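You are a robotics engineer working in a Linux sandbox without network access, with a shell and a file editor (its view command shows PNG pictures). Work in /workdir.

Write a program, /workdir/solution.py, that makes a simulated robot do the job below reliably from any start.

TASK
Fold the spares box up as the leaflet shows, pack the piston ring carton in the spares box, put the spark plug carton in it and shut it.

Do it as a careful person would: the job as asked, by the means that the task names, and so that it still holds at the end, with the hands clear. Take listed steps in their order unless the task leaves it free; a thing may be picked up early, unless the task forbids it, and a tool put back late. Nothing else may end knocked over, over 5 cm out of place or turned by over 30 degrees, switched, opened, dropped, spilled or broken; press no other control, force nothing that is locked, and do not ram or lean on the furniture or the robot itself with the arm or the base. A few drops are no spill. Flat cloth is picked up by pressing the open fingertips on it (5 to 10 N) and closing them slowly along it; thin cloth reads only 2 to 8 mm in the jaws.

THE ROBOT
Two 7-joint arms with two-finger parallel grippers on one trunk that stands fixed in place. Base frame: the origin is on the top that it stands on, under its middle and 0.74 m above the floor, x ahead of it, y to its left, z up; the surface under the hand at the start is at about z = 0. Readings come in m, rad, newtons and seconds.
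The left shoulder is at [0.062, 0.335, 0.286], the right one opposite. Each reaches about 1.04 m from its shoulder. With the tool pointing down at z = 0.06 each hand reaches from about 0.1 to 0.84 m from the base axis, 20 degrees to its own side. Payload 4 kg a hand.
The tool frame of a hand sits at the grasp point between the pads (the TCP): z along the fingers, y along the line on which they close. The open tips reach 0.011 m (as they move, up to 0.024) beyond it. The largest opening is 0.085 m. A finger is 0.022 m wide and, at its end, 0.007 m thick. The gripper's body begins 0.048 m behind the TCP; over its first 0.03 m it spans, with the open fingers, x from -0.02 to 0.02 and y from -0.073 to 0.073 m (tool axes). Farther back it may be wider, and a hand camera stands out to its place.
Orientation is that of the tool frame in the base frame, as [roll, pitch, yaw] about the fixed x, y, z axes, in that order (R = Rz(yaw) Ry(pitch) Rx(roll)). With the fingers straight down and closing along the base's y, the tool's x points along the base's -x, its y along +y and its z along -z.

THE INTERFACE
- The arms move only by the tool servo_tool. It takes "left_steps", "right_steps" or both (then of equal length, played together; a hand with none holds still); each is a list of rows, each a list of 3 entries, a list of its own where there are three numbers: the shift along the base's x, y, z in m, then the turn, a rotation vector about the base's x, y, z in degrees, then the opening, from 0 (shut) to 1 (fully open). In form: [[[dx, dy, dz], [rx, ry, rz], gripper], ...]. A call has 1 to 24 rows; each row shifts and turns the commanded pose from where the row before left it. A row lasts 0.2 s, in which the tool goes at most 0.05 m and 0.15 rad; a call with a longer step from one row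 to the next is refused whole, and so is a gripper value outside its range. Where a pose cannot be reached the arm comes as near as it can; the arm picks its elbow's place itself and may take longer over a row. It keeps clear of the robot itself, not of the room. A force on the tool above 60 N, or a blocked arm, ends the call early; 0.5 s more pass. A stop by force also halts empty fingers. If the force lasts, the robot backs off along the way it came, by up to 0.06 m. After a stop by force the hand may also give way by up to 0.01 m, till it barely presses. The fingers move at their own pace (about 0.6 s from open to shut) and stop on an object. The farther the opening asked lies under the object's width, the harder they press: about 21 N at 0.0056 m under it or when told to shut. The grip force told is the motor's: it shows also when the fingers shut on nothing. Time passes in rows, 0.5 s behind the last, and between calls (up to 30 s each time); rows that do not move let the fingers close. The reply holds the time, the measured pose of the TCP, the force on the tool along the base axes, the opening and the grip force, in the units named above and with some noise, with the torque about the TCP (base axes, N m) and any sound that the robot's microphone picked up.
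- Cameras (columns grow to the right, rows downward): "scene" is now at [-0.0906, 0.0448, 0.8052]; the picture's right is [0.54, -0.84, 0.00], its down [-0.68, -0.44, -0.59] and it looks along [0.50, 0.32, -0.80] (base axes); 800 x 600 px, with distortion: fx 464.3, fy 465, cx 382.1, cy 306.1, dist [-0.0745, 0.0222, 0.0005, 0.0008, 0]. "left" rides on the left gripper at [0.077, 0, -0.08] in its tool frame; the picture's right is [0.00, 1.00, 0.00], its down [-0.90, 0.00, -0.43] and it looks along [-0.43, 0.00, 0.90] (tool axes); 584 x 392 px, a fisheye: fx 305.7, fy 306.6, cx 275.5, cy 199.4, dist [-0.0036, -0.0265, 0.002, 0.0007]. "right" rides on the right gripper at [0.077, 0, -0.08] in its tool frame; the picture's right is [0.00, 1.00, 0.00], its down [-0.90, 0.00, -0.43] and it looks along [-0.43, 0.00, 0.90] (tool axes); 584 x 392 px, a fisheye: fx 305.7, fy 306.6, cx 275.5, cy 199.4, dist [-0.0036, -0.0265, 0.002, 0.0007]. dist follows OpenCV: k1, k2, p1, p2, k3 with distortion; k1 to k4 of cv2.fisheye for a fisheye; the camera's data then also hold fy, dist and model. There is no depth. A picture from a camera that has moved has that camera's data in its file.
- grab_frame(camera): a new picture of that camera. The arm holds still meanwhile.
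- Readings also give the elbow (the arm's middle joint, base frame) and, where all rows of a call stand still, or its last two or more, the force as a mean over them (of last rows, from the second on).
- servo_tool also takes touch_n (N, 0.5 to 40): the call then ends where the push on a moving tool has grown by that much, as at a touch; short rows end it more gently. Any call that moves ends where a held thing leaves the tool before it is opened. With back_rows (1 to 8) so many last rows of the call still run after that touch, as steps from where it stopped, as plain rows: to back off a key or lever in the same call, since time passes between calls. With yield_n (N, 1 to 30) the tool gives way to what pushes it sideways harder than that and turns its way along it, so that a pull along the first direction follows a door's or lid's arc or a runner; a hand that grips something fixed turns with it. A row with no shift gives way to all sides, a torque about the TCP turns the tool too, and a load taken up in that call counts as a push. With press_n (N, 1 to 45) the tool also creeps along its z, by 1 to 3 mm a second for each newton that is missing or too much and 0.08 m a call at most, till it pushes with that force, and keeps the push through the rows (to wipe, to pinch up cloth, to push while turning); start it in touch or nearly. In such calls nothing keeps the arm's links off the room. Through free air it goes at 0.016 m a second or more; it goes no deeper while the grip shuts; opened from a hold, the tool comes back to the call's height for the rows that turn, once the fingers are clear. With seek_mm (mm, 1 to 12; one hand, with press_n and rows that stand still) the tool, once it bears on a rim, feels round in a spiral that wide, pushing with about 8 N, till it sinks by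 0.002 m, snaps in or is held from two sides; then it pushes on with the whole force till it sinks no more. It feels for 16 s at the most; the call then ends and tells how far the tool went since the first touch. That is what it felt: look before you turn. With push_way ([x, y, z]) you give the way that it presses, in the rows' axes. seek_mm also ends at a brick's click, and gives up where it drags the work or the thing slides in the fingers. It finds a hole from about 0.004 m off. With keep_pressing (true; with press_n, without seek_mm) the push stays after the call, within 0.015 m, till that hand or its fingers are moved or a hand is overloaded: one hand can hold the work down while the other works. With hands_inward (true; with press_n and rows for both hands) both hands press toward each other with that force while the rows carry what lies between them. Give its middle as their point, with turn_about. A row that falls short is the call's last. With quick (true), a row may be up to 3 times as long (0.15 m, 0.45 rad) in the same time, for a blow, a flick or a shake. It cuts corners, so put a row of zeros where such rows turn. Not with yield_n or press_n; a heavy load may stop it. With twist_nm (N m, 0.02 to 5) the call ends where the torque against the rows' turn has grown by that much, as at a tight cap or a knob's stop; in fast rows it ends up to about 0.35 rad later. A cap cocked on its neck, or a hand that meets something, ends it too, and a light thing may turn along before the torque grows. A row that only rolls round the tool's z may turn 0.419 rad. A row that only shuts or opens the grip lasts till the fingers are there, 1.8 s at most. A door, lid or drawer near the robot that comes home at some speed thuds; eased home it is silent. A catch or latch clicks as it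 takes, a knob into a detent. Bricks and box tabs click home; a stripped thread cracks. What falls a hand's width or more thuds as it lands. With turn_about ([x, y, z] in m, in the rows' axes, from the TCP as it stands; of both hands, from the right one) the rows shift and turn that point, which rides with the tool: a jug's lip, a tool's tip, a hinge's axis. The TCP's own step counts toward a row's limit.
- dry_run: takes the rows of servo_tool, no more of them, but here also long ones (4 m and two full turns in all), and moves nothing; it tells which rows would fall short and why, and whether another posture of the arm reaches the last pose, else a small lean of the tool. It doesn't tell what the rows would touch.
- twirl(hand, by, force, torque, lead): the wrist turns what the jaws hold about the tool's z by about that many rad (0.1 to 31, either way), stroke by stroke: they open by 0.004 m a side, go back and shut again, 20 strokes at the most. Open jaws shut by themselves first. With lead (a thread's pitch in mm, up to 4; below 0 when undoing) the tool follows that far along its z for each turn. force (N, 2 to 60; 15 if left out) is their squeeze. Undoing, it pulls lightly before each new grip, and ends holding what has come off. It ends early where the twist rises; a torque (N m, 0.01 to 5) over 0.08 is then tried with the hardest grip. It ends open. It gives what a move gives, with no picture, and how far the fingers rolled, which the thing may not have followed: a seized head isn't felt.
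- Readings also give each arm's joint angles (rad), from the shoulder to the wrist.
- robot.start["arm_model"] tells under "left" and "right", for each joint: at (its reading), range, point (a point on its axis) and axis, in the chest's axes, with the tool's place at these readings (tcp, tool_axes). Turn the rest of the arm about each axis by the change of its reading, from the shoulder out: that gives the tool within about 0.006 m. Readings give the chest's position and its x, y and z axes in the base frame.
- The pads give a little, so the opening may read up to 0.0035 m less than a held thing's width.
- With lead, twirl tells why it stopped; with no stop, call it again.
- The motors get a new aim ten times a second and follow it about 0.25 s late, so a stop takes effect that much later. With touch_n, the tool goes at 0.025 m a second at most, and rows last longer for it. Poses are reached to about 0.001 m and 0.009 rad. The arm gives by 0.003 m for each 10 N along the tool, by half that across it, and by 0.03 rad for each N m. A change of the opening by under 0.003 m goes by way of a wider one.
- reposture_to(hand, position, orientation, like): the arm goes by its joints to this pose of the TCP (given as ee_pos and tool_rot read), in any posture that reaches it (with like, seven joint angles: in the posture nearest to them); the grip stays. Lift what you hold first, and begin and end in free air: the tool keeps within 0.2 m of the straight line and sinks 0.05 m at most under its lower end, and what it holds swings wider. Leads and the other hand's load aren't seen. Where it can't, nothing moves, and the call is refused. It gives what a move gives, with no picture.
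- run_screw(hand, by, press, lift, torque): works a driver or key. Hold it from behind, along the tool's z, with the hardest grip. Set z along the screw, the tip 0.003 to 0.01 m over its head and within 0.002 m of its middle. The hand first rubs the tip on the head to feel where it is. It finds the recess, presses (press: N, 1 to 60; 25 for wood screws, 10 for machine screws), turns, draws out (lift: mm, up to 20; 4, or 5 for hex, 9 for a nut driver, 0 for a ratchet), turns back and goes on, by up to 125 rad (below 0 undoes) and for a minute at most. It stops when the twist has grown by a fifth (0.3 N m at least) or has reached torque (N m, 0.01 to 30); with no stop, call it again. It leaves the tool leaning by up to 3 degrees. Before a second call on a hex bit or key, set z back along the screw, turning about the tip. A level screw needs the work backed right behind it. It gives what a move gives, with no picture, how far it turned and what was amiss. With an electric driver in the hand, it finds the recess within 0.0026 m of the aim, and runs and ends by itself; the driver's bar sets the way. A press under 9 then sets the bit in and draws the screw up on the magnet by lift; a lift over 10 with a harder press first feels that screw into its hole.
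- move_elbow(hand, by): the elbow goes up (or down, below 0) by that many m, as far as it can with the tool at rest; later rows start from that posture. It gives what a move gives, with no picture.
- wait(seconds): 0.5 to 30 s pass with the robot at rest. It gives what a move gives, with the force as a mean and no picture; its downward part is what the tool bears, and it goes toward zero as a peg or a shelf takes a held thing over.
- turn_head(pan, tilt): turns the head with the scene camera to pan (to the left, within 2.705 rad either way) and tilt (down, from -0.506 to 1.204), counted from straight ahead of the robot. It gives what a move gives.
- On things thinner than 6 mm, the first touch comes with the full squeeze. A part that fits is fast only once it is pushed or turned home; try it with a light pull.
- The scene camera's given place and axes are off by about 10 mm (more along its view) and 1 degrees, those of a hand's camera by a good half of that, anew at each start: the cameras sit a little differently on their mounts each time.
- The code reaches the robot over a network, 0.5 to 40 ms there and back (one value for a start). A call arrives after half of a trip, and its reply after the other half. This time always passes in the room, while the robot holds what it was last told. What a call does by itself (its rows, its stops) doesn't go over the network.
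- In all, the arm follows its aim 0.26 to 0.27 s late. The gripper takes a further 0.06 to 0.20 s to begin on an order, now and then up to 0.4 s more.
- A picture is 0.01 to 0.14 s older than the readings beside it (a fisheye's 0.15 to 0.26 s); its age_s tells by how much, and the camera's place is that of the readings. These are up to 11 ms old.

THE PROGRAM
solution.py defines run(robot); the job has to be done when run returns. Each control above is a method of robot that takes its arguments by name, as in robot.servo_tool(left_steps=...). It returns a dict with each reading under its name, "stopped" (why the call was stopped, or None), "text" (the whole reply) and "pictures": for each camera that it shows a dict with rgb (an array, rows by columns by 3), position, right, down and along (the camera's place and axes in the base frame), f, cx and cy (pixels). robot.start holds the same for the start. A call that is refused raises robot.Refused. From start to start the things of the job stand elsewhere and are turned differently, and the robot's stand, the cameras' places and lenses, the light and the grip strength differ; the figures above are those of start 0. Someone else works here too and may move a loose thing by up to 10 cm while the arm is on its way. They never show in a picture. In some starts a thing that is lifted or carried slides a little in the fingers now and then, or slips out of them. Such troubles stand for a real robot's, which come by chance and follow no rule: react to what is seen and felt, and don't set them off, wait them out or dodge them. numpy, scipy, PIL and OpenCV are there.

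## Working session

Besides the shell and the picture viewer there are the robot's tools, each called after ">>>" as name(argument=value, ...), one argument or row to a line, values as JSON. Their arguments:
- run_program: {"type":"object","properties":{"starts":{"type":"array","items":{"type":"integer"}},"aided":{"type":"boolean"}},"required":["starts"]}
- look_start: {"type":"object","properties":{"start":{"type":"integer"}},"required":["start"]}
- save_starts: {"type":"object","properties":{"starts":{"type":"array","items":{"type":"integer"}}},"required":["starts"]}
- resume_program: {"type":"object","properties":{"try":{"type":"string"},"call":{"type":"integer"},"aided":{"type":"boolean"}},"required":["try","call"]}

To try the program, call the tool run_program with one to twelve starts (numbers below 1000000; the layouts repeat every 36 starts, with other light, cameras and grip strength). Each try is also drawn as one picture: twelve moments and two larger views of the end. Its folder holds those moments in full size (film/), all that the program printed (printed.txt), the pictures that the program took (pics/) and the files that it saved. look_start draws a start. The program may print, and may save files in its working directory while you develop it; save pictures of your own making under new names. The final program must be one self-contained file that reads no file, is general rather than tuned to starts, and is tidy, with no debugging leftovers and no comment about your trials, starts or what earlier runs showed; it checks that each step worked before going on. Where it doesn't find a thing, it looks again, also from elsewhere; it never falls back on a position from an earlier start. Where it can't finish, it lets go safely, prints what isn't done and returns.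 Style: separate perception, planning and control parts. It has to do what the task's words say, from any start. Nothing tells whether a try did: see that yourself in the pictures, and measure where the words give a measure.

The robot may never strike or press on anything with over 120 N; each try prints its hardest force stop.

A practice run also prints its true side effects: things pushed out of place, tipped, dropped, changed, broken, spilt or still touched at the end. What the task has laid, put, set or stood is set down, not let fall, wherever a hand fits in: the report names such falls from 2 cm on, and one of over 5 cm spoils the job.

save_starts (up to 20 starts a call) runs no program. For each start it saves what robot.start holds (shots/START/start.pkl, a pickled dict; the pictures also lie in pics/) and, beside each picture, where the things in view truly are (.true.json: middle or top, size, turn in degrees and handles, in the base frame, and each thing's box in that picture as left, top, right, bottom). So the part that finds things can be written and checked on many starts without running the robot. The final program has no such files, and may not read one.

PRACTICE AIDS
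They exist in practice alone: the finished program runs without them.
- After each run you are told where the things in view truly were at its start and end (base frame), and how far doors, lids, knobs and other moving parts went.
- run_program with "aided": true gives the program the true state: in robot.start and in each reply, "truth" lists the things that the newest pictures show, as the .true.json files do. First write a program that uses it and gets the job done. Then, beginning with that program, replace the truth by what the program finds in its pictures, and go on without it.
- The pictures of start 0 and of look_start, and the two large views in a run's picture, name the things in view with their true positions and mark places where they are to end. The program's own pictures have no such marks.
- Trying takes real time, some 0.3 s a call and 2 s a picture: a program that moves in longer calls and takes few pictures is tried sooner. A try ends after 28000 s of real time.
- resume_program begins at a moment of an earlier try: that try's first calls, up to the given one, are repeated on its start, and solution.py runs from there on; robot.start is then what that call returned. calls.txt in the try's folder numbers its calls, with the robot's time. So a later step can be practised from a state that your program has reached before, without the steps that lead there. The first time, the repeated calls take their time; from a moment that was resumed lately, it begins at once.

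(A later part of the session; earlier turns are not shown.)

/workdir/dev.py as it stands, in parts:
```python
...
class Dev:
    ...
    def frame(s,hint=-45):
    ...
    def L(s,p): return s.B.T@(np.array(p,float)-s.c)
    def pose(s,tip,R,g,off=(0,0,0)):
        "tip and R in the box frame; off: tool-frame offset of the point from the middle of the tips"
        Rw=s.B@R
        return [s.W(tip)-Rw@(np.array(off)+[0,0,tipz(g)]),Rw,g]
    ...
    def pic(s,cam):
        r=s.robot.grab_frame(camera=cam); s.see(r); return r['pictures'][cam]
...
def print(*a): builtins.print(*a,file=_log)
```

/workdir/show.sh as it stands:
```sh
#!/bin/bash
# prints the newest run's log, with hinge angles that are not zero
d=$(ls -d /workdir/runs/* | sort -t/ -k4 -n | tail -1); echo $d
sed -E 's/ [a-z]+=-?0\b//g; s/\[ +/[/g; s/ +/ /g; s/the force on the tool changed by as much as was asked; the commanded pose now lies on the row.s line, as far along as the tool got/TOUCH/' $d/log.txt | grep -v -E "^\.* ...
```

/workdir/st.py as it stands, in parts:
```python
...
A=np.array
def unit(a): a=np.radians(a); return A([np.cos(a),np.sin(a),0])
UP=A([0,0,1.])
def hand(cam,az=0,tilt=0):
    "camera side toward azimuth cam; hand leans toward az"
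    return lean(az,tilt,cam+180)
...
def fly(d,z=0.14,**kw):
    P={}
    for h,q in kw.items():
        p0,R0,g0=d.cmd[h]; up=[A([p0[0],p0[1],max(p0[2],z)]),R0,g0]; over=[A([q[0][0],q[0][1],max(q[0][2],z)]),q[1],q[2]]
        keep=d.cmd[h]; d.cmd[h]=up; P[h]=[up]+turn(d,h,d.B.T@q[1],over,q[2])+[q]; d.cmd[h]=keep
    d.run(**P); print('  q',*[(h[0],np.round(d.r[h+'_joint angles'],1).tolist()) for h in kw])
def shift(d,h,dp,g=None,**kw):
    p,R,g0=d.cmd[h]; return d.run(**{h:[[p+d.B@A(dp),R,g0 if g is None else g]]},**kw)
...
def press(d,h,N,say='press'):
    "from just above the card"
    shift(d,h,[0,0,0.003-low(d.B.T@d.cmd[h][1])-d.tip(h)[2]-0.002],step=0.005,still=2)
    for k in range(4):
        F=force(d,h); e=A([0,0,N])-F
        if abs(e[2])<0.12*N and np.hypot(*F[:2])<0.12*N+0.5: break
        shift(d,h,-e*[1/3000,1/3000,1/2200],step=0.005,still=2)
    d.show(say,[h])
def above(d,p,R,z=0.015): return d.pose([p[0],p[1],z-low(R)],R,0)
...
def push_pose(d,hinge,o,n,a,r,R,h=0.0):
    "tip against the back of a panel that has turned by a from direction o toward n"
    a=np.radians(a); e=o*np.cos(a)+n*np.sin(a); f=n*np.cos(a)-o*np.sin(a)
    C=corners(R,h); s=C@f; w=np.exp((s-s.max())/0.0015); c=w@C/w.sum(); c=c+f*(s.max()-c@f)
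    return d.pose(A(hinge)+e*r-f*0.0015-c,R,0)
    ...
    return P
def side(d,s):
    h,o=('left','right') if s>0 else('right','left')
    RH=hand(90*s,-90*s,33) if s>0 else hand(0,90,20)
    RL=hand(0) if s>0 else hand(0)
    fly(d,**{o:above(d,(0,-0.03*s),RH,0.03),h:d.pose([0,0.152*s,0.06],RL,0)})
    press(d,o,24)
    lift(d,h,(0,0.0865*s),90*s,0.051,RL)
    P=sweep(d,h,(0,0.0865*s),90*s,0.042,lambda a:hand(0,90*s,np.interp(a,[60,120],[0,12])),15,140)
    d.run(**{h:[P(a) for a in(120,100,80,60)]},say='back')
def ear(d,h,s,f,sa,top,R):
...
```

>>> run_program(
  starts=[14],
  aided=true,
)

```text
start 14: the program ran to its end; ended at 87 s after 43 calls; force stops 0; side effects: spares box is still touched; spares box left side is still touched; picture: runs/013_start14/film.png
truly, at the start (base frame, m): spares box middle [0.421, 0.282, 0.002], turned 48.0 degrees; piston ring carton middle [0.58, 0.014, 0.009], turned 60.0 degrees; spares box inside top [0.42, 0.283, 0.003], turned 48.0 degrees; spark plug carton middle [0.673, 0.068, 0.011], turned 50.0 degrees; spares box right back ear middle [0.424, 0.43, 0.002], turned to 0.0 degrees (shut 90.0, open 0.0); spares box right side middle [0.496, 0.365, 0.002], turned to -0.0 degrees (shut 90.0, open 0.0); spares box back wall middle [0.349, 0.347, 0.002], turned to -0.0 degrees (shut 90.0, open 0.0); spares box right lid wing middle [0.346, 0.486, 0.002], turned to 0.0 degrees (shut 90.0, open 0.0); spares box right front ear middle [0.569, 0.3, 0.002], turned to -0.0 degrees (shut 90.0, open 0.0); bottle cap middle [0.587, -0.615, 0.194], turned 135.0 degrees; spares box lid middle [0.28, 0.408, 0.002], turned to 0.0 degrees (shut 90.0, open 0.0); spares box front wall middle [0.494,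 0.217, 0.002], turned to -0.0 degrees (shut 90.0, open 0.0); spares box wall top middle [0.515, 0.197, 0.002], turned to -0.0 degrees (shut 90.0, open 0.0); spares box left back ear middle [0.274, 0.263, 0.002], turned to 0.0 degrees (shut 90.0, open 0.0); spares box left side middle [0.346, 0.198, 0.002], turned to -0.0 degrees (shut 90.0, open 0.0); spares box inner wall middle [0.536, 0.178, 0.002], turned to -0.0 degrees (shut 90.0, open 0.0)
truly, at the end (base frame, m): spares box middle [0.464, 0.293, 0.002], turned 45.0 degrees; piston ring carton middle [0.58, 0.014, 0.009], turned 60.0 degrees; spares box inside top [0.462, 0.294, 0.003], turned 45.0 degrees; spark plug carton middle [0.673, 0.068, 0.011], turned 50.0 degrees; spares box left side middle [0.396, 0.226, 0.026], turned to 69.1 degrees (shut 90.0, open 0.0); spares box right side middle [0.531, 0.36, 0.026], turned to 69.6 degrees (shut 90.0, open 0.0); spares box left back ear middle [0.328, 0.295, 0.025], turned to 0.1 degrees (shut 90.0, open 0.0); spares box left front ear middle [0.464, 0.157, 0.025], turned to 0.0 degrees (shut 90.0, open 0.0); spares box back wall middle [0.395, 0.362, 0.002], turned to 0.1 degrees (shut 90.0, open 0.0); spares box front wall middle [0.532, 0.224, 0.002], turned to 0.0 degrees (shut 90.0, open 0.0); spares box right back ear middle [0.463, 0.429, 0.025], turned to -1.3 degrees (shut 90.0, open 0.0); spares box right front ear middle [0.6, 0.292, 0.025], turned to -1.3 degrees (shut 90.0, open 0.0); spares box wall top middle [0.552, 0.204, 0.002], turned to -0.0 degrees (shut 90.0, open 0.0); spares box inner wall middle [0.572, 0.183, 0.002], turned to -0.0 degrees (shut 90.0, open 0.0); spares box lid middle [0.33, 0.427, 0.002], turned to -0.1 degrees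 (shut 90.0, open 0.0); spares box left lid wing middle [0.256, 0.358, 0.002], turned to 0.1 degrees (shut 90.0, open 0.0)
truly, parts that move: spares box right back ear turns from 90 (shut) to 0 (open) degrees: 0 at the start, -1.5 to 0 on the way, -1.3 at the end; spares box right side turns from 90 (shut) to 0 (open) degrees: -0 at the start, -0 to 135.2 on the way, 69.6 at the end; spares box back wall turns from 90 (shut) to 0 (open) degrees: -0 at the start, -0 to 0.1 on the way, 0.1 at the end; spares box right lid wing turns from 90 (shut) to 0 (open) degrees: 0 at the start, 0 to 0 on the way, 0 at the end; spares box right front ear turns from 90 (shut) to 0 (open) degrees: -0 at the start, -1.5 to -0 on the way, -1.3 at the end; spares box lid turns from 90 (shut) to 0 (open) degrees: 0 at the start, -0.1 to 0 on the way, -0.1 at the end; spares box front wall turns from 90 (shut) to 0 (open) degrees: -0 at the start, -0 to -0 on the way, 0 at the end; spares box wall top turns from 90 (shut) to 0 (open) degrees: -0 at the start, -0 to -0 on the way, -0 at the end
```

```bash
cd /workdir && ./show.sh | cut -c1-250
```

```text
/workdir/runs/013_start14
 q ('l', [0.1, 0.5, 0.5, 1.7, -0.2, 1.0, -0.4])
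 q ('r', [-0.0, 0.1, 0.4, 1.5, -0.0, 1.6, 2.0])
 q ('r', [0.6, 0.7, 0.3, 0.8, -0.2, 1.7, 0.5])
 q ('r', [0.8, 0.6, 0.2, 1.3, -0.3, 0.9, 0.4])
 q ('r', [1.2, 0.9, 0.2, 1.4, -0.3, 0.5, 0.0]) ('l', [0.1, 0.7, 0.4, 1.7, -0.3, 0.8, -0.4])
press t=30.4 r:tip[-0.7 -28.2 6.6] e[-1.4 7.3 18.3] F[0.5 -1.9 21.4] w0 box[-0. 0. 2.] y0 t0 | 
down t=32.9 l:tip[-0.5 155.5 0. ] e[-0.4 1. 0.5] F[0.2 0.1 1.5] w0 box[-0. 0. 2.] y0 t0 | 
in t=34.7 l:tip[-1. 149.1 0. ] e[-0.9 5.5 0.5] F[0.5 6.1 0.3] w0 box[-0. 0. 2.] y0 t0 | 
more t=36.0 l:tip[-1. 149.1 0.1] e[-1. 8.3 0.6] F[0.1 11. 0.6] w0 box[-0. 0. 2.] y0 t0 | 
arc15 t=38.0 l:tip[-1.3 147.1 13.2] e[-0.2 8.4 0.6] F[0.8 12.1 -0.9] w0 box[-0. 0. 2.] y0 t0 | rs=15 
arc t=40.3 l:tip[-1.5 131.3 39.5] e[-0.4 8. 3.3] F[-0.5 9.7 6.3] w0 box[-0. 0. 2.] y0 t0 | rs=50 
off t=41.9 l:tip[-1.9 158.4 4. ] e[-0.7 1.3 -0.5] F[0.1 0.1 -0.1] w0 box[-0. 0. 2.] y0 t0 | rs=21 
s90 t=44.5 l:tip[-0.9 101.2 42.7] e[-0.8 2.2 -0.8] F[0.9 3. -0.7] w0 box[-0. 0. 2.] y0 t0 | rs=88 
s138 t=46.8 l:tip[-0.8 69.7 31.2] e[-0.7 2.3 0.5] F[-0.4 3.2 3.1] w0 box[-0. 0. 2.] y0 t0 | rbe=-2 rfe=-2 rs=135 
back t=48.2 l:tip[-0.5 121.1 36.6] e[-0.4 1.4 -0.5] F[0.4 -0.4 -0.4] w0 box[-0. 0. 2.] y0 t0 | rbe=-1 rfe=-1 rs=70 
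off t=49.0 r:tip[0.8 -34.3 19.5] e[-0. 1.7 1.4] F[-0.5 0.7 -0.1] w0 box[-0. -1. 2.] y0 t0 | rbe=-1 rfe=-1 rs=70 
 q ('l', [-0.2, 0.7, -0.0, 1.6, -0.2, 1.0, 1.0]) ('r', [1.1, 0.7, 0.5, 1.4, -0.4, 1.0, -0.5])
over t=54.9 l:tip[-0.5 94.2 20.8] e[-0.4 1.7 -1.2] F[0.2 0.2 -0.5] w38 box[-0. -0. 2.] y0 t0 | rbe=-1 rfe=-1 rs=70 
grip t=56.0 l:tip[-0.9 93.9 21.4] e[-0.8 1.4 -0.5] F[-0.4 -0.3 0.3] w3 box[0. 2. 2.] y0 t0 | rbe=-1 rfe=-1 rs=75 
moved t=58.0 l:tip[-1.1 94. 21.3] e[-1.1 1.5 -0.6] F[-0.9 -1.1 3.1] w3 box[0. 2. 2.] y0 t0 | rbe=-1 rfe=-1 rs=75 
open t=59.2 l:tip[0.2 94. 20.8] e[0.2 1.5 -1.2] F[0.2 -0.1 -0.1] w38 box[1. 2. 2.] y0 t0 | rbe=-1 rfe=-1 rs=70 
up t=60.1 l:tip[0.4 106.7 73.6] e[0.4 1.6 -1.4] F[0.1 0.4 0. ] w38 box[1. 2. 2.] y0 t0 | rbe=-1 rfe=-1 rs=70 
 q ('l', [0.1, 0.8, 0.3, 1.6, -0.5, 1.1, -0.3]) ('r', [1.4, 0.9, 0.7, 1.3, -0.6, 1.1, -1.4])
press t=69.7 l:tip[-0.9 31.8 6. ] e[0.7 3.4 10.3] F[-2.3 -1.8 23.2] w0 box[0. -0. 2.] y0 t0 | rbe=-1 rfe=-1 rs=70 
down t=72.2 r:tip[-0.3 -150.3 -0. ] e[-0.2 0.1 0.5] F[0.2 -0.1 1.6] w0 box[0. -0. 2.] y0 t0 | rbe=-1 rfe=-1 rs=70 
in t=74.0 r:tip[-0.9 -143. 0.1] e[-0.8 -3.4 0.6] F[-0.3 -6.8 4.9] w0 box[0. -0. 2.] y0 t0 | rbe=-1 rfe=-1 rs=70 
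more t=75.1 r:tip[-0.8 -142.6 0.1] e[-0.8 -5.5 0.6] F[0.7 -10.6 6.1] w0 box[0. -0. 2.] y0 t0 | rbe=-1 rfe=-1 rs=70 
arc15 t=77.1 r:tip[-1.2 -141.2 9. ] e[-0.3 -6.3 -4. ] F[0.4 -10.1 -0.8] w0 box[-0. 1. 2.] y0 t0 | ls=10 rbe=-1 rfe=-1 rs=70 
arc t=79.5 r:tip[-1.4 -123.2 38.3] e[-0.5 -4.6 0.9] F[1.3 -10.4 6.8] w0 box[-0. 1. 1.] y0 t0 | ls=50 rbe=-1 rfe=-1 rs=70 
off t=81.0 r:tip[-1.3 -151.6 4.9] e[-0.4 -1.1 0.4] F[-0.7 -0. -0.7] w0 box[-0. 1. 2.] y0 t0 | ls=21 rbe=-1 rfe=-1 rs=70 
s90 t=83.6 r:tip[-0.5 -96.1 43. ] e[-0.6 -1.3 0.3] F[0.8 -2.4 0. ] w0 box[0. 3. 2.] y0 t0 | ls=90 rbe=-1 rfe=-1 rs=70 
s138 t=86.0 r:tip[-0.6 -62.9 31.4] e[-0.7 0.1 2.1] F[0.1 -1.3 2.8] w0 box[0. 3. 2.] y0 t0 | ls=131 rbe=-1 rfe=-1 rs=70 
back t=87.3 r:tip[-0.9 -115.9 37.3] e[-0.9 -0.1 0.2] F[-1.3 -0.3 0.6] w0 box[0. 3. 2.] y0 t0 | ls=69 rbe=-1 rfe=-1 rs=70 
```

```bash
cd /workdir && tail -3 runs/013_start14/calls.txt && python3 - <<'E'
s=open('st.py').read()
s=s[:s.index('def side(')]+'''def ear(d,h,s,f,R,top=160):
    "s side sign, f front sign"
    o=A([f,0,0.])
    def P(a,sa=None):
        sa=np.radians(sa or np.interp(a,[-15,20,50,90,150],[62,82,84,72,62])); w=A([0,s*np.cos(sa),np.sin(sa)]); n=A([0,-s*np.sin(sa),np.cos(sa)])
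        hgt=np.interp(a,[0,90],[0.030,0.018])
        return push_pose(d,A([0.0683*f,0.0865*s,0.0015])+w*hgt,o,n,a,0.036,R,0.015)
    q=P(-20); fly(d,z=0.10,**{h:q})
    d.run(**{h:[P(a) for a in np.arange(0,46,15)]},still=2,say='e45')
    d.run(**{h:[P(a) for a in np.arange(60,91,15)]},still=2,say='e90')
    d.run(**{h:[P(a) for a in np.linspace(90,top,7)[1:]]},still=3,say='e%d'%top)
    d.run(**{h:[P(a) for a in np.linspace(top,70,6)[1:]]},say='back')
'''
open('st.py','w').write(s)
E
cat > solution.py <<'E'
import sys; sys.path.insert(0,'/workdir')
from st import *
def run(robot):
    d=Dev(robot); d.frame()
    shift(d,'right',[0,-0.01,0.03])
    for f in(-1,1): ear(d,'right',-1,f,hand(0,-90,8))
    shift(d,'left',[0,0,0.03],say='off'); d.frame()
    fly(d,z=0.10,left=d.pose([0,0.15,0.08],hand(90),0),right=d.pose([0.02,-0.08,0.08],hand(0,-80,20),0))
    fly(d,z=0.10,right=above(d,(0,-0.02),hand(0,-80,20),0.02))
    press(d,'right',15)
    for f in(-1,1): ear(d,'left',1,f,hand(90,90,5))
    shift(d,'right',[0,0,0.03],say='off'); d.frame()
    fly(d,z=0.12,left=d.pose([-0.1,0.05,0.12],hand(135,135,20),0),right=d.pose([0.2,0,0.1],hand(0),0))
    d.pic('scene'); d.pic('right')
E
```

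```text
41 86.0 s servo_tool
42 87.3 s servo_tool
43 87.4 s grab_frame
```

>>> resume_program(
  try="013_start14",
  call=42,
  aided=true,
)

```text
start 14: the program crashed; ended at 146 s after 31 calls; force stops 0; side effects: none; picture: runs/014_start14/film.png
truly, at the start (base frame, m): spares box middle [0.421, 0.282, 0.002], turned 48.0 degrees; piston ring carton middle [0.58, 0.014, 0.009], turned 60.0 degrees; spares box inside top [0.42, 0.283, 0.003], turned 48.0 degrees; spark plug carton middle [0.673, 0.068, 0.011], turned 50.0 degrees; spares box right back ear middle [0.424, 0.43, 0.002], turned to 0.0 degrees (shut 90.0, open 0.0); spares box right side middle [0.496, 0.365, 0.002], turned to -0.0 degrees (shut 90.0, open 0.0); spares box back wall middle [0.349, 0.347, 0.002], turned to -0.0 degrees (shut 90.0, open 0.0); spares box right lid wing middle [0.346, 0.486, 0.002], turned to 0.0 degrees (shut 90.0, open 0.0); spares box right front ear middle [0.569, 0.3, 0.002], turned to -0.0 degrees (shut 90.0, open 0.0); bottle cap middle [0.587, -0.615, 0.194], turned 135.0 degrees; spares box lid middle [0.28, 0.408, 0.002], turned to 0.0 degrees (shut 90.0, open 0.0); spares box front wall middle [0.494, 0.217, 0.002], turned to -0.0 degrees (shut 90.0, open 0.0); spares box wall top middle [0.515, 0.197, 0.002], turned to -0.0 degrees (shut 90.0, open 0.0); spares box left back ear middle [0.274, 0.263, 0.002], turned to 0.0 degrees (shut 90.0, open 0.0); spares box left side middle [0.346, 0.198, 0.002], turned to -0.0 degrees (shut 90.0, open 0.0); spares box inner wall middle [0.536, 0.178, 0.002], turned to -0.0 degrees (shut 90.0, open 0.0)
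truly, at the end (base frame, m): spares box middle [0.467, 0.299, 0.002], turned 47.0 degrees; piston ring carton middle [0.58, 0.014, 0.009], turned 60.0 degrees; spares box inside top [0.465, 0.301, 0.003], turned 47.0 degrees; spark plug carton middle [0.673, 0.068, 0.011], turned 50.0 degrees; spares box right back ear middle [0.463, 0.401, 0.037], turned to 84.7 degrees (shut 90.0, open 0.0); spares box inner wall middle [0.58, 0.195, 0.002], turned to -0.0 degrees (shut 90.0, open 0.0); spares box wall top middle [0.559, 0.214, 0.002], turned to -0.1 degrees (shut 90.0, open 0.0); spares box front wall middle [0.538, 0.234, 0.002], turned to 0.6 degrees (shut 90.0, open 0.0); spares box back wall middle [0.395, 0.365, 0.002], turned to 0.0 degrees (shut 90.0, open 0.0); spares box right front ear middle [0.567, 0.304, 0.037], turned to 84.4 degrees (shut 90.0, open 0.0); spares box right side middle [0.533, 0.372, 0.025], turned to 63.6 degrees (shut 90.0, open 0.0); spares box right lid wing middle [0.393, 0.504, 0.002], turned to 0.0 degrees (shut 90.0, open 0.0); spares box left front ear middle [0.464, 0.153, 0.012], turned to -0.8 degrees (shut 90.0, open 0.0); spares box lid middle [0.327, 0.427, 0.002], turned to -0.0 degrees (shut 90.0, open 0.0); spares box left back ear middle [0.347, 0.277, 0.038], turned to 81.0 degrees (shut 90.0, open 0.0); spares box lid flap middle [0.263, 0.486, 0.002], turned to 0.0 degrees (shut 90.0, open 0.0)
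truly, parts that move: spares box right back ear turns from 90 (shut) to 0 (open) degrees: 0 at the start, -1.5 to 161.7 on the way, 84.7 at the end; spares box right side turns from 90 (shut) to 0 (open) degrees: -0 at the start, -0 to 135.2 on the way, 63.6 at the end; spares box back wall turns from 90 (shut) to 0 (open) degrees: -0 at the start, -0 to 0.1 on the way, 0 at the end; spares box right lid wing turns from 90 (shut) to 0 (open) degrees: 0 at the start, 0 to 0 on the way, 0 at the end; spares box right front ear turns from 90 (shut) to 0 (open) degrees: -0 at the start, -1.5 to 160.6 on the way, 84.4 at the end; spares box lid turns from 90 (shut) to 0 (open) degrees: 0 at the start, -0.1 to 0 on the way, -0 at the end; spares box front wall turns from 90 (shut) to 0 (open) degrees: -0 at the start, -0 to 0.7 on the way, 0.6 at the end; spares box wall top turns from 90 (shut) to 0 (open) degrees: -0 at the start, -0.1 to -0 on the way, -0.1 at the end
Traceback (most recent call last):
  File "solution.py", line 13, in run
    fly(d,z=0.12,left=d.pose([-0.1,0.05,0.12],hand(135,135,20),0),right=d.pose([0.2,0,0.1],hand(0),0))
    ~~~^^^^^^^^^^^^^^^^^^^^^^^^^^^^^^^^^^^^^^^^^^^^^^^^^^^^^^^^^^^^^^^^^^^^^^^^^^^^^^^^^^^^^^^^^^^^^^^
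  File "/workdir/st.py", line 25, in fly
    d.run(**P); print('  q',*[(h[0],np.round(d.r[h+'_joint angles'],1).tolist()) for h in kw])
    ~~~~~^^^^^
  File "/workdir/dev.py", line 86, in run
    s.show('SHORT '+say,paths); print(r['left_joint angles'],r['right_joint angles']); raise Stop()
                                                                                       ^^^^^^^^^^^^
dev.Stop
```

```bash
cd /workdir && ./show.sh | cut -c1-250
```

```text
/workdir/runs/014_start14
resumed from /workdir/runs/013_start14/state.pkl
 q ('r', [1.5, 1.1, 0.7, 1.2, -0.7, 1.0, -1.6])
e45 t=91.8 r:tip[-107.4 -71.1 20.5] e[-1.4 -0.1 0.1] F[-0.9 -0.6 -0.1] w0 box[0. 0. 2.] y0 t0 | lbe=44 ls=83 rbe=-1 rfe=-1 rs=70 
e90 t=93.4 r:tip[-81.5 -56.4 22.9] e[-0.7 0.4 0.6] F[-0.5 -0.5 0.2] w0 box[0. 0. 2.] y0 t0 | lbe=89 ls=80 rbe=-1 rfe=-1 rs=70 
e160 t=95.8 r:tip[-46.8 -76.2 24.6] e[-0.8 -0.6 0.3] F[-0. 0.2 0.3] w0 box[0. 0. 2.] y0 t0 | lbe=156 ls=56 rbe=-1 rfe=-1 rs=70 
back t=97.3 r:tip[-93.4 -64.6 18.8] e[-0.1 -1.1 -0.6] F[-0.4 0.2 -0.4] w0 box[0. 0. 2.] y0 t0 | lbe=81 ls=56 rbe=-1 rfe=-1 rs=70 
 q ('r', [0.4, 1.2, -1.0, 1.4, 1.1, 1.1, -2.4])
e45 t=105.9 r:tip[106.4 -71. 19.8] e[0.5 -0. -0.6] F[0.1 0.5 0.1] w0 box[-2. 8. 2.] y3 t0 | fw=1 lbe=81 lfe=-1 ls=25 rbe=-1 rfe=-1 rs=69 
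e90 t=107.5 r:tip[80.1 -56.8 21.8] e[-0.6 0. -0.5] F[0.4 0.5 0.1] w0 box[-3. 7. 2.] y3 t0 | fw=1 lbe=81 lfe=-1 ls=25 rbe=-1 rfe=-1 rs=69 
e160 t=109.8 r:tip[45.9 -75.9 24.2] e[0. -0.2 -0.1] F[-0.1 -0. -0.3] w0 box[-3. 7. 2.] y3 t0 | fw=1 lbe=81 lfe=-1 ls=25 rbe=-1 rfe=-1 rs=69 
back t=111.4 r:tip[93.8 -63.5 18.8] e[0.5 0. -0.6] F[0.4 0. 0. ] w0 box[-3. 7. 2.] y3 t0 | fw=1 lbe=81 lfe=-1 ls=25 rbe=-1 rfe=-1 rs=69 
off t=112.2 l:tip[-2.7 27.5 24.9] e[-0.8 1.5 -0.8] F[0. -0.1 0.2] w0 box[-3. 6. 2.] y2 t0 | fw=1 lbe=81 lfe=-1 ls=25 rbe=-1 rfe=-1 rs=69 
 q ('l', [0.1, 0.7, 0.4, 1.6, -0.3, 0.9, -0.4]) ('r', [0.5, 1.1, -1.1, 1.4, 1.2, 1.0, -2.5])
 q ('r', [0.6, 1.2, -1.0, 1.1, 1.2, 0.9, -2.4])
press t=122.7 r:tip[-0.6 -20.2 3.6] e[-1.6 2.5 10.1] F[0.8 -1.3 13.5] w0 box[1. 0. 2.] y0 t0 | fw=1 lbe=81 lfe=-1 ls=25 rbe=-1 rfe=-1 rs=69 
 q ('l', [-0.1, 0.8, 0.4, 1.8, -0.4, 0.7, -0.1])
e45 t=126.4 l:tip[-103.3 77.1 18.1] e[-1.5 1.9 -0.9] F[-1.4 0.5 -0. ] w0 box[1. 0. 2.] y0 t0 | fw=1 lbe=81 lfe=-1 ls=25 rbe=40 rfe=-1 rs=86 
e90 t=128.0 l:tip[-77.9 59.2 21.3] e[-1.2 2.1 -1. ] F[-1.6 0. -0.1] w0 box[1. 0. 2.] y0 t0 | fw=1 lbe=81 lfe=-1 ls=25 rbe=103 rfe=-1 rs=85 
e160 t=130.3 l:tip[-43. 73.1 23.9] e[-1.5 1.6 -0.7] F[-0.5 -0.6 0.4] w0 box[1. 0. 2.] y0 t0 | fw=1 lbe=81 lfe=-1 ls=25 rbe=162 rfe=-1 rs=63 
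back t=131.9 l:tip[-90.4 69.7 18.5] e[-1.2 1.5 -0.2] F[0.5 -0.9 2.1] w0 box[1. 0. 2.] y0 t0 | fw=1 lbe=81 lfe=-1 ls=25 rbe=97 rfe=-1 rs=63 
 q ('l', [0.2, 1.0, 0.4, 1.3, -0.4, 1.0, -0.5])
e45 t=136.6 l:tip[101.9 77.4 18.3] e[-0.1 2.2 -0.7] F[0.5 0.7 0.1] w0 box[1. 0. 2.] y0 t0 | fw=1 lbe=81 lfe=-1 ls=25 rbe=85 rfe=42 rs=86 
e90 t=138.2 l:tip[76.2 58.7 21.5] e[-0.6 1.6 -0.8] F[1.1 0.3 0.4] w0 box[1. 0. 2.] y0 t0 | fw=1 lbe=81 lfe=-1 ls=25 rbe=85 rfe=104 rs=84 
e160 t=140.6 l:tip[40.8 72.9 23.8] e[-0.8 1.4 -0.8] F[-0.1 -0.2 0.3] w0 box[1. 0. 2.] y0 t0 | fw=1 lbe=81 lfe=-1 ls=25 rbe=85 rfe=161 rs=63 
back t=142.1 l:tip[89. 70.4 18. ] e[-0.3 2.2 -0.7] F[-0.7 -0.1 1.6] w0 box[1. 0. 2.] y0 t0 | fw=1 lbe=81 lfe=-1 ls=25 rbe=85 rfe=100 rs=63 
off t=143.1 r:tip[0.2 -22.8 22. ] e[-0.7 0.2 -1.5] F[0.6 -0.4 0.3] w0 box[1. 0. 2.] y0 t0 | fw=1 lbe=81 lfe=-1 ls=25 rbe=85 rfe=101 rs=64 
SHORT t=146.0 l:tip[-100.9 52. 119. ] e[-0.9 2. -1. ] F[0.4 0.2 0.8] w0 r:tip[174.9 -4. 98.7] e[-25. -5.1 -1.3] F[0.2 0.3 -0.6] w0 box[1. -0. 2.] y0 t0 | fw=1 lbe=81 lfe=-1 rbe=85 rfe=84 rs=64 right hand out of reach, approached as far as the arm can
[-0.108, 0.51, 0.531, 1.918, -0.628, 1.073, -0.616] [0.745, 1.374, -1.012, 0.056, 0.998, 1.695, -1.543]
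```

```bash
cd /workdir && python3 - <<'E'
s=open('st.py').read()
s=s[:s.index('def ear(')]+'''def jaws(d,u,a,b,z,R):
    "pads' faces at v=a and v=b"
    return d.pose([u,(a+b)/2,z],R,min(1,abs(b-a)/0.085))
def ear(d,h,s,f,R,gap=0.017):
    "s side sign, f front sign"
    J=lambda u,a,b,z=0.024: jaws(d,f*u,s*a,s*b,z,R)
    fly(d,z=0.09,**{h:J(0.105,0.135,0.135)})
    d.run(**{h:[J(0.105,0.08,0.08),J(0.1,0.066,0.066)]},step=0.015,still=1,say='e50')
    d.run(**{h:[J(0.1,0.064,0.110),J(0.1,0.064,0.110)]},still=2,say='open')
    d.run(**{h:[J(0.085,0.060,0.108),J(0.06,0.058,0.105),J(0.036,0.060,0.101)]},step=0.01,still=2,say='e130')
    d.run(**{h:[J(0.036,0.060+(0.036-gap)*k,0.101-0.005*k) for k in(0.25,0.5,0.75,1)]},still=3,say='pinch')
    d.run(**{h:[J(0.036,0.064,0.104),J(0.036,0.064,0.104),J(0.036,0.064,0.104,0.075)]},step=0.015,still=2,say='off')
'''
s=s.replace("print('  q',*[(h[0],np.round(d.r[h+'_joint angles'],1).tolist()) for h in kw])","print('  q',*[(h[0],np.round(d.r[h+'_joint angles'],1).tolist(),np.round(d.L(d.r[h+'_elbow']),2).tolist()) for h in kw])")
open('st.py','w').write(s)
E
cat > solution.py <<'E'
import sys; sys.path.insert(0,'/workdir')
from st import *
def run(robot):
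    d=Dev(robot); d.frame()
    P=lambda a: push_pose(d,A([0,-0.0865,0.0015]),unit(-90),UP,a,0.042,hand(0,-90,np.interp(a,[60,120],[0,12])))
    d.run(right=[P(a) for a in(80,100,120,135)],still=2,say='135')
    for a in(142,149,156,163): d.run(right=[P(a)],still=2,say=str(a))
    d.run(right=[P(a) for a in(140,120,100,80,60)],say='back')
    shift(d,'right',[0,-0.01,0.03])
    for f in(-1,1): ear(d,'right',-1,f,hand(0))
    shift(d,'left',[0,0,0.03],say='off'); d.frame()
    RH=hand(0,-85,22)
    fly(d,z=0.10,left=d.pose([0,0.15,0.08],hand(180),0),right=d.pose([0.0,-0.07,0.08],RH,0))
    fly(d,z=0.05,right=above(d,(0,-0.035),RH,0.02))
    press(d,'right',12)
    for f in(-1,1): ear(d,'left',1,f,hand(180))
    shift(d,'right',[0,0,0.03],say='off'); d.frame()
    fly(d,z=0.12,left=d.pose([-0.1,0.05,0.12],hand(135,135,20),0),right=d.pose([0.19,0,0.1],hand(0,-90,20),0))
    d.pic('scene'); d.pic('right')
E
```

```text
(no output)
```

>>> resume_program(
  try="013_start14",
  call=42,
  aided=true,
)

```text
start 14: the program crashed; ended at 98 s after 8 calls; force stops 0; side effects: spares box is still touched; picture: runs/015_start14/film.png
truly, at the start (base frame, m): spares box middle [0.421, 0.282, 0.002], turned 48.0 degrees; piston ring carton middle [0.58, 0.014, 0.009], turned 60.0 degrees; spares box inside top [0.42, 0.283, 0.003], turned 48.0 degrees; spark plug carton middle [0.673, 0.068, 0.011], turned 50.0 degrees; spares box right back ear middle [0.424, 0.43, 0.002], turned to 0.0 degrees (shut 90.0, open 0.0); spares box right side middle [0.496, 0.365, 0.002], turned to -0.0 degrees (shut 90.0, open 0.0); spares box back wall middle [0.349, 0.347, 0.002], turned to -0.0 degrees (shut 90.0, open 0.0); spares box right lid wing middle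 [0.346, 0.486, 0.002], turned to 0.0 degrees (shut 90.0, open 0.0); spares box right front ear middle [0.569, 0.3, 0.002], turned to -0.0 degrees (shut 90.0, open 0.0); bottle cap middle [0.587, -0.615, 0.194], turned 135.0 degrees; spares box lid middle [0.28, 0.408, 0.002], turned to 0.0 degrees (shut 90.0, open 0.0); spares box front wall middle [0.494, 0.217, 0.002], turned to -0.0 degrees (shut 90.0, open 0.0); spares box wall top middle [0.515, 0.197, 0.002], turned to -0.0 degrees (shut 90.0, open 0.0); spares box left back ear middle [0.274, 0.263, 0.002], turned to 0.0 degrees (shut 90.0, open 0.0); spares box left side middle [0.346, 0.198, 0.002], turned to -0.0 degrees (shut 90.0, open 0.0); spares box inner wall middle [0.536, 0.178, 0.002], turned to -0.0 degrees (shut 90.0, open 0.0)
truly, at the end (base frame, m): spares box middle [0.464, 0.293, 0.002], turned 45.0 degrees; piston ring carton middle [0.58, 0.014, 0.009], turned 60.0 degrees; spares box inside top [0.462, 0.295, 0.003], turned 45.0 degrees; spark plug carton middle [0.673, 0.068, 0.011], turned 50.0 degrees; spares box right side middle [0.532, 0.36, 0.026], turned to 69.6 degrees (shut 90.0, open 0.0); spares box left back ear middle [0.326, 0.29, 0.026], turned to -22.6 degrees (shut 90.0, open 0.0); spares box back wall middle [0.395, 0.362, 0.002], turned to 0.1 degrees (shut 90.0, open 0.0); spares box front wall middle [0.532, 0.224, 0.002], turned to 0.0 degrees (shut 90.0, open 0.0); spares box right back ear middle [0.464, 0.43, 0.025], turned to -1.3 degrees (shut 90.0, open 0.0); spares box right front ear middle [0.601, 0.292, 0.025], turned to -1.3 degrees (shut 90.0, open 0.0); spares box left side middle [0.4, 0.23, 0.027], turned to 83.8 degrees (shut 90.0, open 0.0);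 spares box wall top middle [0.552, 0.204, 0.002], turned to -0.0 degrees (shut 90.0, open 0.0); spares box left lid wing middle [0.256, 0.359, 0.002], turned to 0.1 degrees (shut 90.0, open 0.0); spares box inner wall middle [0.573, 0.183, 0.002], turned to -0.0 degrees (shut 90.0, open 0.0); spares box left front ear middle [0.459, 0.155, 0.026], turned to -22.7 degrees (shut 90.0, open 0.0); spares box lid middle [0.33, 0.428, 0.002], turned to -0.1 degrees (shut 90.0, open 0.0)
truly, parts that move: spares box right back ear turns from 90 (shut) to 0 (open) degrees: 0 at the start, -1.3 to 0 on the way, -1.3 at the end; spares box right side turns from 90 (shut) to 0 (open) degrees: -0 at the start, -0 to 69.6 on the way, 69.6 at the end; spares box back wall turns from 90 (shut) to 0 (open) degrees: -0 at the start, -0 to 0.1 on the way, 0.1 at the end; spares box right lid wing turns from 90 (shut) to 0 (open) degrees: 0 at the start, 0 to 0 on the way, 0 at the end; spares box right front ear turns from 90 (shut) to 0 (open) degrees: -0 at the start, -1.3 to -0 on the way, -1.3 at the end; spares box lid turns from 90 (shut) to 0 (open) degrees: 0 at the start, -0.1 to 0 on the way, -0.1 at the end; spares box front wall turns from 90 (shut) to 0 (open) degrees: -0 at the start, -0 to -0 on the way, 0 at the end; spares box wall top turns from 90 (shut) to 0 (open) degrees: -0 at the start, -0 to -0 on the way, -0 at the end
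Traceback (most recent call last):
  File "solution.py", line 10, in run
    for f in(-1,1): ear(d,'right',-1,f,hand(0))
                    ~~~^^^^^^^^^^^^^^^^^^^^^^^^
  File "/workdir/st.py", line 76, in ear
    fly(d,z=0.09,**{h:J(0.105,0.135,0.135)})
    ~~~^^^^^^^^^^^^^^^^^^^^^^^^^^^^^^^^^^^^^
  File "/workdir/st.py", line 25, in fly
    d.run(**P); print('  q',*[(h[0],np.round(d.r[h+'_joint angles'],1).tolist(),np.round(d.L(d.r[h+'_elbow']),2).tolist()) for h in kw])
    ~~~~~^^^^^
  File "/workdir/dev.py", line 86, in run
    s.show('SHORT '+say,paths); print(r['left_joint angles'],r['right_joint angles']); raise Stop()
                                                                                       ^^^^^^^^^^^^
dev.Stop
```

```bash
cd /workdir && ./show.sh | cut -c1-250
```

```text
/workdir/runs/015_start14
resumed from /workdir/runs/013_start14/state.pkl
135 t=89.1 r:tip[-0.8 -65.2 31.1] e[-0.8 -0.4 0.3] F[0.6 -2. 1.9] w0 box[0. 0. 2.] y0 t0 | ls=132 rbe=-1 rfe=-1 rs=70 
142 t=90.2 r:tip[-0.8 -62.3 28.7] e[-0.8 -1.1 1.5] F[1. -4.9 3. ] w0 box[0. 0. 2.] y0 t0 | lbe=-4 lfe=-4 ls=137 rbe=-1 rfe=-1 rs=70 
149 t=91.4 r:tip[-0.6 -60.2 26.2] e[-0.7 -2.4 2.9] F[1.5 -7.5 5.5] w0 box[0. 0. 1.] y0 t0 | lbe=-12 lfe=-12 ls=141 rbe=-1 rfe=-1 rs=70 
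156 t=92.6 r:tip[-0.9 -57.9 23.4] e[-0.9 -3.6 4.2] F[1.7 -12.1 9. ] w0 box[0. 0. 1.] y0 t0 | lbe=-24 lfe=-24 ls=146 rbe=-1 rfe=-1 rs=70 
163 t=93.7 r:tip[-0.9 -55. 19.7] e[-0.9 -5.2 4.7] F[2. -16.3 11.9] w0 box[0. 0. 1.] y0 t0 | lbe=-47 lfe=-47 ls=152 rbe=-1 rfe=-1 rs=70 
back t=95.3 r:tip[-0.7 -116.2 37.5] e[-0.6 -0.6 0.4] F[0.2 0.6 0.3] w0 box[0. 0. 2.] y0 t0 | lbe=-23 lfe=-23 ls=84 rbe=-1 rfe=-1 rs=70 
SHORT t=97.6 r:tip[-91.6 -134. 65.2] e[13.3 0.9 41.2] F[-0.5 -0.6 0.3] w0 box[0. 0. 2.] y0 t0 | lbe=-23 lfe=-23 ls=84 rbe=-1 rfe=-1 rs=70 right hand out of reach, approached as far as the arm can: row 5 (row 5: the arm would meet the other arm; short
[0.045, 0.848, 0.291, 1.646, -0.492, 1.018, -0.271] [1.445, 1.042, 0.677, 1.0, -0.6, 1.271, -1.649]
```

```bash
cd /workdir && cat > solution.py <<'E'
import sys; sys.path.insert(0,'/workdir')
from st import *
def run(robot):
    d=Dev(robot); d.frame()
    P=lambda a: push_pose(d,A([0,-0.0865,0.0015]),unit(-90),UP,a,0.042,hand(0,-90,np.interp(a,[60,120],[0,12])))
    d.run(right=[P(a) for a in(80,100,120,135,142,150)],still=2,say='150')
    d.run(right=[P(a) for a in(140,120,100,80,60)],say='back')
    shift(d,'right',[0,-0.01,0.03])
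    ear(d,'right',-1,-1,hand(0,0,15))
    ear(d,'right',-1,1,hand(0))
    shift(d,'left',[0,0,0.03],say='off'); d.frame()
    RH=hand(0,-85,22)
    fly(d,z=0.10,left=d.pose([0,0.15,0.08],hand(180),0),right=d.pose([0.0,-0.07,0.08],RH,0))
    fly(d,z=0.05,right=above(d,(0,-0.035),RH,0.02))
    press(d,'right',12)
    for f in(-1,1): ear(d,'left',1,f,hand(180))
    shift(d,'right',[0,0,0.03],say='off'); d.frame()
    fly(d,z=0.12,left=d.pose([-0.1,0.05,0.12],hand(135,135,20),0),right=d.pose([0.19,0,0.1],hand(0,-90,20),0))
    d.pic('scene'); d.pic('right')
E
```

```text
(no output)
```

>>> resume_program(
  try="013_start14",
  call=42,
  aided=true,
)

```text
start 14: the program ran to its end; ended at 157 s after 39 calls; force stops 0; side effects: none; picture: runs/016_start14/film.png
truly, at the start (base frame, m): spares box middle [0.421, 0.282, 0.002], turned 48.0 degrees; piston ring carton middle [0.58, 0.014, 0.009], turned 60.0 degrees; spares box inside top [0.42, 0.283, 0.003], turned 48.0 degrees; spark plug carton middle [0.673, 0.068, 0.011], turned 50.0 degrees; spares box right back ear middle [0.424, 0.43, 0.002], turned to 0.0 degrees (shut 90.0, open 0.0); spares box right side middle [0.496, 0.365, 0.002], turned to -0.0 degrees (shut 90.0, open 0.0); spares box back wall middle [0.349, 0.347, 0.002], turned to -0.0 degrees (shut 90.0, open 0.0); spares box right lid wing middle [0.346, 0.486, 0.002], turned to 0.0 degrees (shut 90.0, open 0.0); spares box right front ear middle [0.569, 0.3, 0.002], turned to -0.0 degrees (shut 90.0, open 0.0); bottle cap middle [0.587, -0.615, 0.194], turned 135.0 degrees; spares box lid middle [0.28, 0.408, 0.002], turned to 0.0 degrees (shut 90.0, open 0.0); spares box front wall middle [0.494, 0.217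, 0.002], turned to -0.0 degrees (shut 90.0, open 0.0); spares box wall top middle [0.515, 0.197, 0.002], turned to -0.0 degrees (shut 90.0, open 0.0); spares box left back ear middle [0.274, 0.263, 0.002], turned to 0.0 degrees (shut 90.0, open 0.0); spares box left side middle [0.346, 0.198, 0.002], turned to -0.0 degrees (shut 90.0, open 0.0); spares box inner wall middle [0.536, 0.178, 0.002], turned to -0.0 degrees (shut 90.0, open 0.0)
truly, at the end (base frame, m): spares box middle [0.461, 0.313, 0.002], turned 37.0 degrees; piston ring carton middle [0.58, 0.014, 0.009], turned 60.0 degrees; spares box inside top [0.46, 0.315, 0.003], turned 37.0 degrees; spark plug carton middle [0.673, 0.068, 0.011], turned 50.0 degrees; spares box right back ear middle [0.476, 0.409, 0.036], turned to 90.2 degrees (shut 90.0, open 0.0); spares box inner wall middle [0.553, 0.189, 0.002], turned to 0.8 degrees (shut 90.0, open 0.0); spares box wall top middle [0.537, 0.212, 0.002], turned to -0.0 degrees (shut 90.0, open 0.0); spares box back wall middle [0.403, 0.391, 0.002], turned to -0.0 degrees (shut 90.0, open 0.0); spares box front wall middle [0.519, 0.235, 0.002], turned to 0.0 degrees (shut 90.0, open 0.0); spares box left front ear middle [0.445, 0.18, 0.027], turned to 7.6 degrees (shut 90.0, open 0.0); spares box right side middle [0.538, 0.37, 0.025], turned to 68.6 degrees (shut 90.0, open 0.0); spares box right front ear middle [0.557, 0.299, 0.036], turned to 89.5 degrees (shut 90.0, open 0.0); spares box right lid wing middle [0.428, 0.528, 0.002], turned to 0.4 degrees (shut 90.0, open 0.0); spares box lid middle [0.349, 0.465, 0.002], turned to -0.0 degrees (shut 90.0, open 0.0); spares box left back ear middle [0.327, 0.334, 0.025], turned to 1.9 degrees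 (shut 90.0, open 0.0); spares box left side middle [0.384, 0.256, 0.025], turned to 66.7 degrees (shut 90.0, open 0.0)
truly, parts that move: spares box right back ear turns from 90 (shut) to 0 (open) degrees: 0 at the start, -1.3 to 167.2 on the way, 90.2 at the end; spares box right side turns from 90 (shut) to 0 (open) degrees: -0 at the start, -0 to 91.5 on the way, 68.6 at the end; spares box back wall turns from 90 (shut) to 0 (open) degrees: -0 at the start, -7.2 to 1.1 on the way, -0 at the end; spares box right lid wing turns from 90 (shut) to 0 (open) degrees: 0 at the start, 0 to 0.4 on the way, 0.4 at the end; spares box right front ear turns from 90 (shut) to 0 (open) degrees: -0 at the start, -1.3 to 169 on the way, 89.5 at the end; spares box lid turns from 90 (shut) to 0 (open) degrees: 0 at the start, -0.5 to 5.3 on the way, -0 at the end; spares box front wall turns from 90 (shut) to 0 (open) degrees: -0 at the start, -4.4 to 2 on the way, 0 at the end; spares box wall top turns from 90 (shut) to 0 (open) degrees: -0 at the start, -0 to 3.6 on the way, -0 at the end
```

```bash
cd /workdir && ./show.sh | cut -c1-250
```

```text
/workdir/runs/016_start14
resumed from /workdir/runs/013_start14/state.pkl
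150 t=89.5 r:tip[-0.9 -59.4 25.4] e[-0.9 -2.1 2.7] F[1.1 -9.8 7.1] w0 box[0. 0. 1.] y0 t0 | lbe=-15 lfe=-15 ls=142 rbe=-1 rfe=-1 rs=70 
back t=91.0 r:tip[-1.3 -116.3 37.7] e[-1.4 -0.5 0.6] F[0.4 0.5 -0.2] w0 box[0. 0. 2.] y0 t0 | lbe=-1 lfe=-1 ls=74 rbe=-1 rfe=-1 rs=70 
 q ('r', [1.3, 1.0, 0.5, 1.2, -0.8, 1.1, -1.4], [-0.02, -0.41, 0.5])
e50 t=95.5 r:tip[-106.2 -73.3 24. ] e[-6.2 -7. 0. ] F[-4.2 -12.9 2.6] w0 box[-0. 2. 4.] y-2 t2 | bw=-7 fw=2 lbe=18 lfe=-2 ls=115 ll=5 rbe=-1 rfe=-1 rs=70 
open t=96.9 r:tip[-106.1 -90.7 24.5] e[-6. -3.6 0.3] F[-5.2 -7.7 1.3] w47 box[-0. 2. 3.] y-2 t2 | bw=-6 fw=2 lbe=18 lfe=-2 ls=113 ll=4 rbe=-1 rfe=-1 rs=70 
e130 t=99.5 r:tip[-37.5 -81. 24.5] e[-1.5 -0.5 0.3] F[-1.3 -2.3 1.4] w42 box[1. 5. 2.] y-1 t0 | fw=1 lbe=-1 lfe=-2 ls=134 rbe=-1 rfe=-1 rs=69 wt=1 
pinch t=101.4 r:tip[-36.3 -88. 23.7] e[-0.2 -0.6 -0.4] F[0.7 -1.7 0.4] w16 box[1. 5. 2.] y-1 t0 | fw=1 lbe=2 lfe=-2 ls=116 rbe=-1 rfe=-1 rs=69 wt=1 
off t=103.6 r:tip[-37.3 -83.6 75.6] e[-1.2 0.3 0.5] F[0.2 -0.1 0.4] w40 box[1. 5. 2.] y-1 t0 | fw=1 lbe=4 lfe=-2 ls=75 rbe=-1 rfe=-1 rs=69 wt=1 
 q ('r', [1.2, 1.0, 0.6, 1.3, -0.6, 1.1, -1.2], [0.03, -0.4, 0.51])
e50 t=107.4 r:tip[104.5 -73. 24.3] e[4.4 -6.6 0.3] F[5. -16.3 7.9] w0 box[2. 7. 3.] y0 t1 | bw=1 fw=-4 lbe=3 lfe=25 ls=103 rbe=-1 rfe=-1 rs=69 wt=4 
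open t=108.8 r:tip[104.3 -90.5 24.1] e[4.3 -3.4 0.2] F[5.6 -10.2 3.9] w46 box[1. 8. 3.] y0 t1 | bw=1 fw=-4 lbe=3 lfe=25 ls=103 rbe=-1 rfe=-1 rs=69 wt=3 
e130 t=111.9 r:tip[47.8 -80.7 25. ] e[11.6 -0.2 0.3] F[12.5 -4. 3. ] w46 box[-17. 14. 2.] y-8 t0 | fw=-1 iw=1 lbe=1 lfe=4 ls=119 rbe=-1 rfe=-1 rs=69 
pinch t=113.8 r:tip[36.3 -87.7 23.6] e[0.3 -0.3 -0.4] F[0.8 -2.9 1.2] w17 box[-17. 14. 2.] y-8 t0 | iw=1 lbe=2 lfe=4 ls=111 rbe=-1 rfe=-1 rs=69 
off t=116.0 r:tip[35.1 -83.6 74.6] e[-0.9 0.3 -0.4] F[0.1 0. 0.4] w40 box[-17. 14. 2.] y-8 t0 | iw=1 lbe=2 lfe=8 ls=75 rbe=-1 rfe=-1 rs=69 
off t=116.8 l:tip[-2.8 27.1 24.7] e[-0.9 1.2 -1. ] F[0.2 -0.5 -0.2] w0 box[-16. 14. 2.] y-8 t0 | iw=1 lbe=2 lfe=8 ls=75 rbe=-1 rfe=-1 rs=69 
 q ('l', [0.3, 0.8, 0.8, 1.5, -0.6, 1.1, -1.6], [-0.01, -0.12, 0.57]) ('r', [1.5, 0.9, 0.8, 1.3, -0.7, 0.7, -1.6], [0.02, -0.48, 0.53])
 q ('r', [1.4, 1.1, 0.7, 1.2, -0.7, 0.7, -1.6], [0.02, -0.43, 0.48])
press t=128.7 r:tip[-0.3 -33.2 3.6] e[-1.6 3.4 9.1] F[0.9 -1.5 11.2] w0 box[-0. 0. 2.] y0 t0 | iw=1 lbe=2 lfe=8 ls=67 rbe=-1 rfe=-1 rs=69 
 q ('l', [0.1, 0.8, 0.7, 1.8, -0.7, 0.8, -1.3], [-0.05, -0.08, 0.57])
e50 t=132.4 l:tip[-101.2 66.7 23.2] e[-1.2 0.7 -0.8] F[-0.1 0.1 0.4] w0 box[-0. 0. 2.] y0 t0 | iw=1 lbe=2 lfe=8 ls=67 rbe=53 rfe=-1 rs=92 
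open t=133.8 l:tip[-101.4 87.2 23.2] e[-1.5 0.2 -0.9] F[-0.5 1.2 -0.5] w46 box[-0. 0. 2.] y0 t0 | iw=1 lbe=2 lfe=8 ls=67 rbe=58 rfe=-1 rs=86 
e130 t=136.3 l:tip[-37. 80.7 22.3] e[-1. 0.2 -1.7] F[-1.1 0.5 0.1] w41 box[-0. 0. 2.] y0 t0 | iw=1 lbe=2 lfe=8 ls=67 rbe=144 rfe=-1 rs=75 
pinch t=138.8 l:tip[-37.1 88.2 22.4] e[-1.1 0.7 -1.6] F[0.2 0. 0.3] w17 box[-0. 0. 2.] y0 t0 | iw=1 lbe=2 lfe=8 ls=67 rbe=167 rfe=-1 rs=80 
off t=141.0 l:tip[-37. 84.9 73.9] e[-1. 0.8 -1.1] F[-0.2 -0.3 0.3] w40 box[-0. 0. 2.] y0 t0 | iw=1 lbe=2 lfe=8 ls=67 rbe=90 rfe=-1 rs=68 
 q ('l', [0.4, 1.0, 0.7, 1.4, -0.7, 1.1, -1.8], [0.05, -0.13, 0.51])
e50 t=144.7 l:tip[99.1 66.6 22.6] e[-1. 0.6 -1.4] F[0.5 0.1 0.7] w0 box[-0. 0. 2.] y0 t0 | iw=1 lbe=2 lfe=8 ls=67 rbe=90 rfe=55 rs=91 
open t=146.1 l:tip[98.9 87.2 22.3] e[-1.2 0.2 -1.7] F[0.4 0.7 -0.1] w46 box[-0. 0. 2.] y0 t0 | iw=1 lbe=2 lfe=8 ls=67 rbe=90 rfe=59 rs=88 
e130 t=148.6 l:tip[34. 80.7 22.6] e[-2.2 0.2 -1.4] F[0.3 0.3 -0.3] w41 box[-0. 0. 2.] y0 t0 | iw=1 lbe=2 lfe=8 ls=67 rbe=90 rfe=146 rs=74 
pinch t=150.6 l:tip[34.6 87.9 22.2] e[-1.3 0.4 -1.8] F[0. -0.5 0.3] w16 box[-0. 0. 2.] y0 t0 | iw=1 lbe=2 lfe=8 ls=67 rbe=90 rfe=169 rs=81 
off t=152.8 l:tip[34.6 85.2 73.8] e[-1.4 1.2 -1.2] F[-0.4 0. 0.2] w40 box[-0. 0. 2.] y0 t0 | iw=1 lbe=2 lfe=8 ls=67 rbe=90 rfe=90 rs=69 
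off t=153.7 r:tip[1.2 -36.5 23.8] e[-0.1 0.3 -0.6] F[0. -0.1 0.1] w0 box[-0. -1. 2.] y0 t0 | iw=1 lbe=2 lfe=8 ls=67 rbe=90 rfe=90 rs=69 
 q ('l', [-0.1, 0.6, 0.5, 1.8, -0.6, 1.2, -0.5], [-0.14, -0.11, 0.64]) ('r', [1.1, 0.9, 0.7, 1.2, -0.7, 0.8, -1.3], [0.13, -0.4, 0.53])
```

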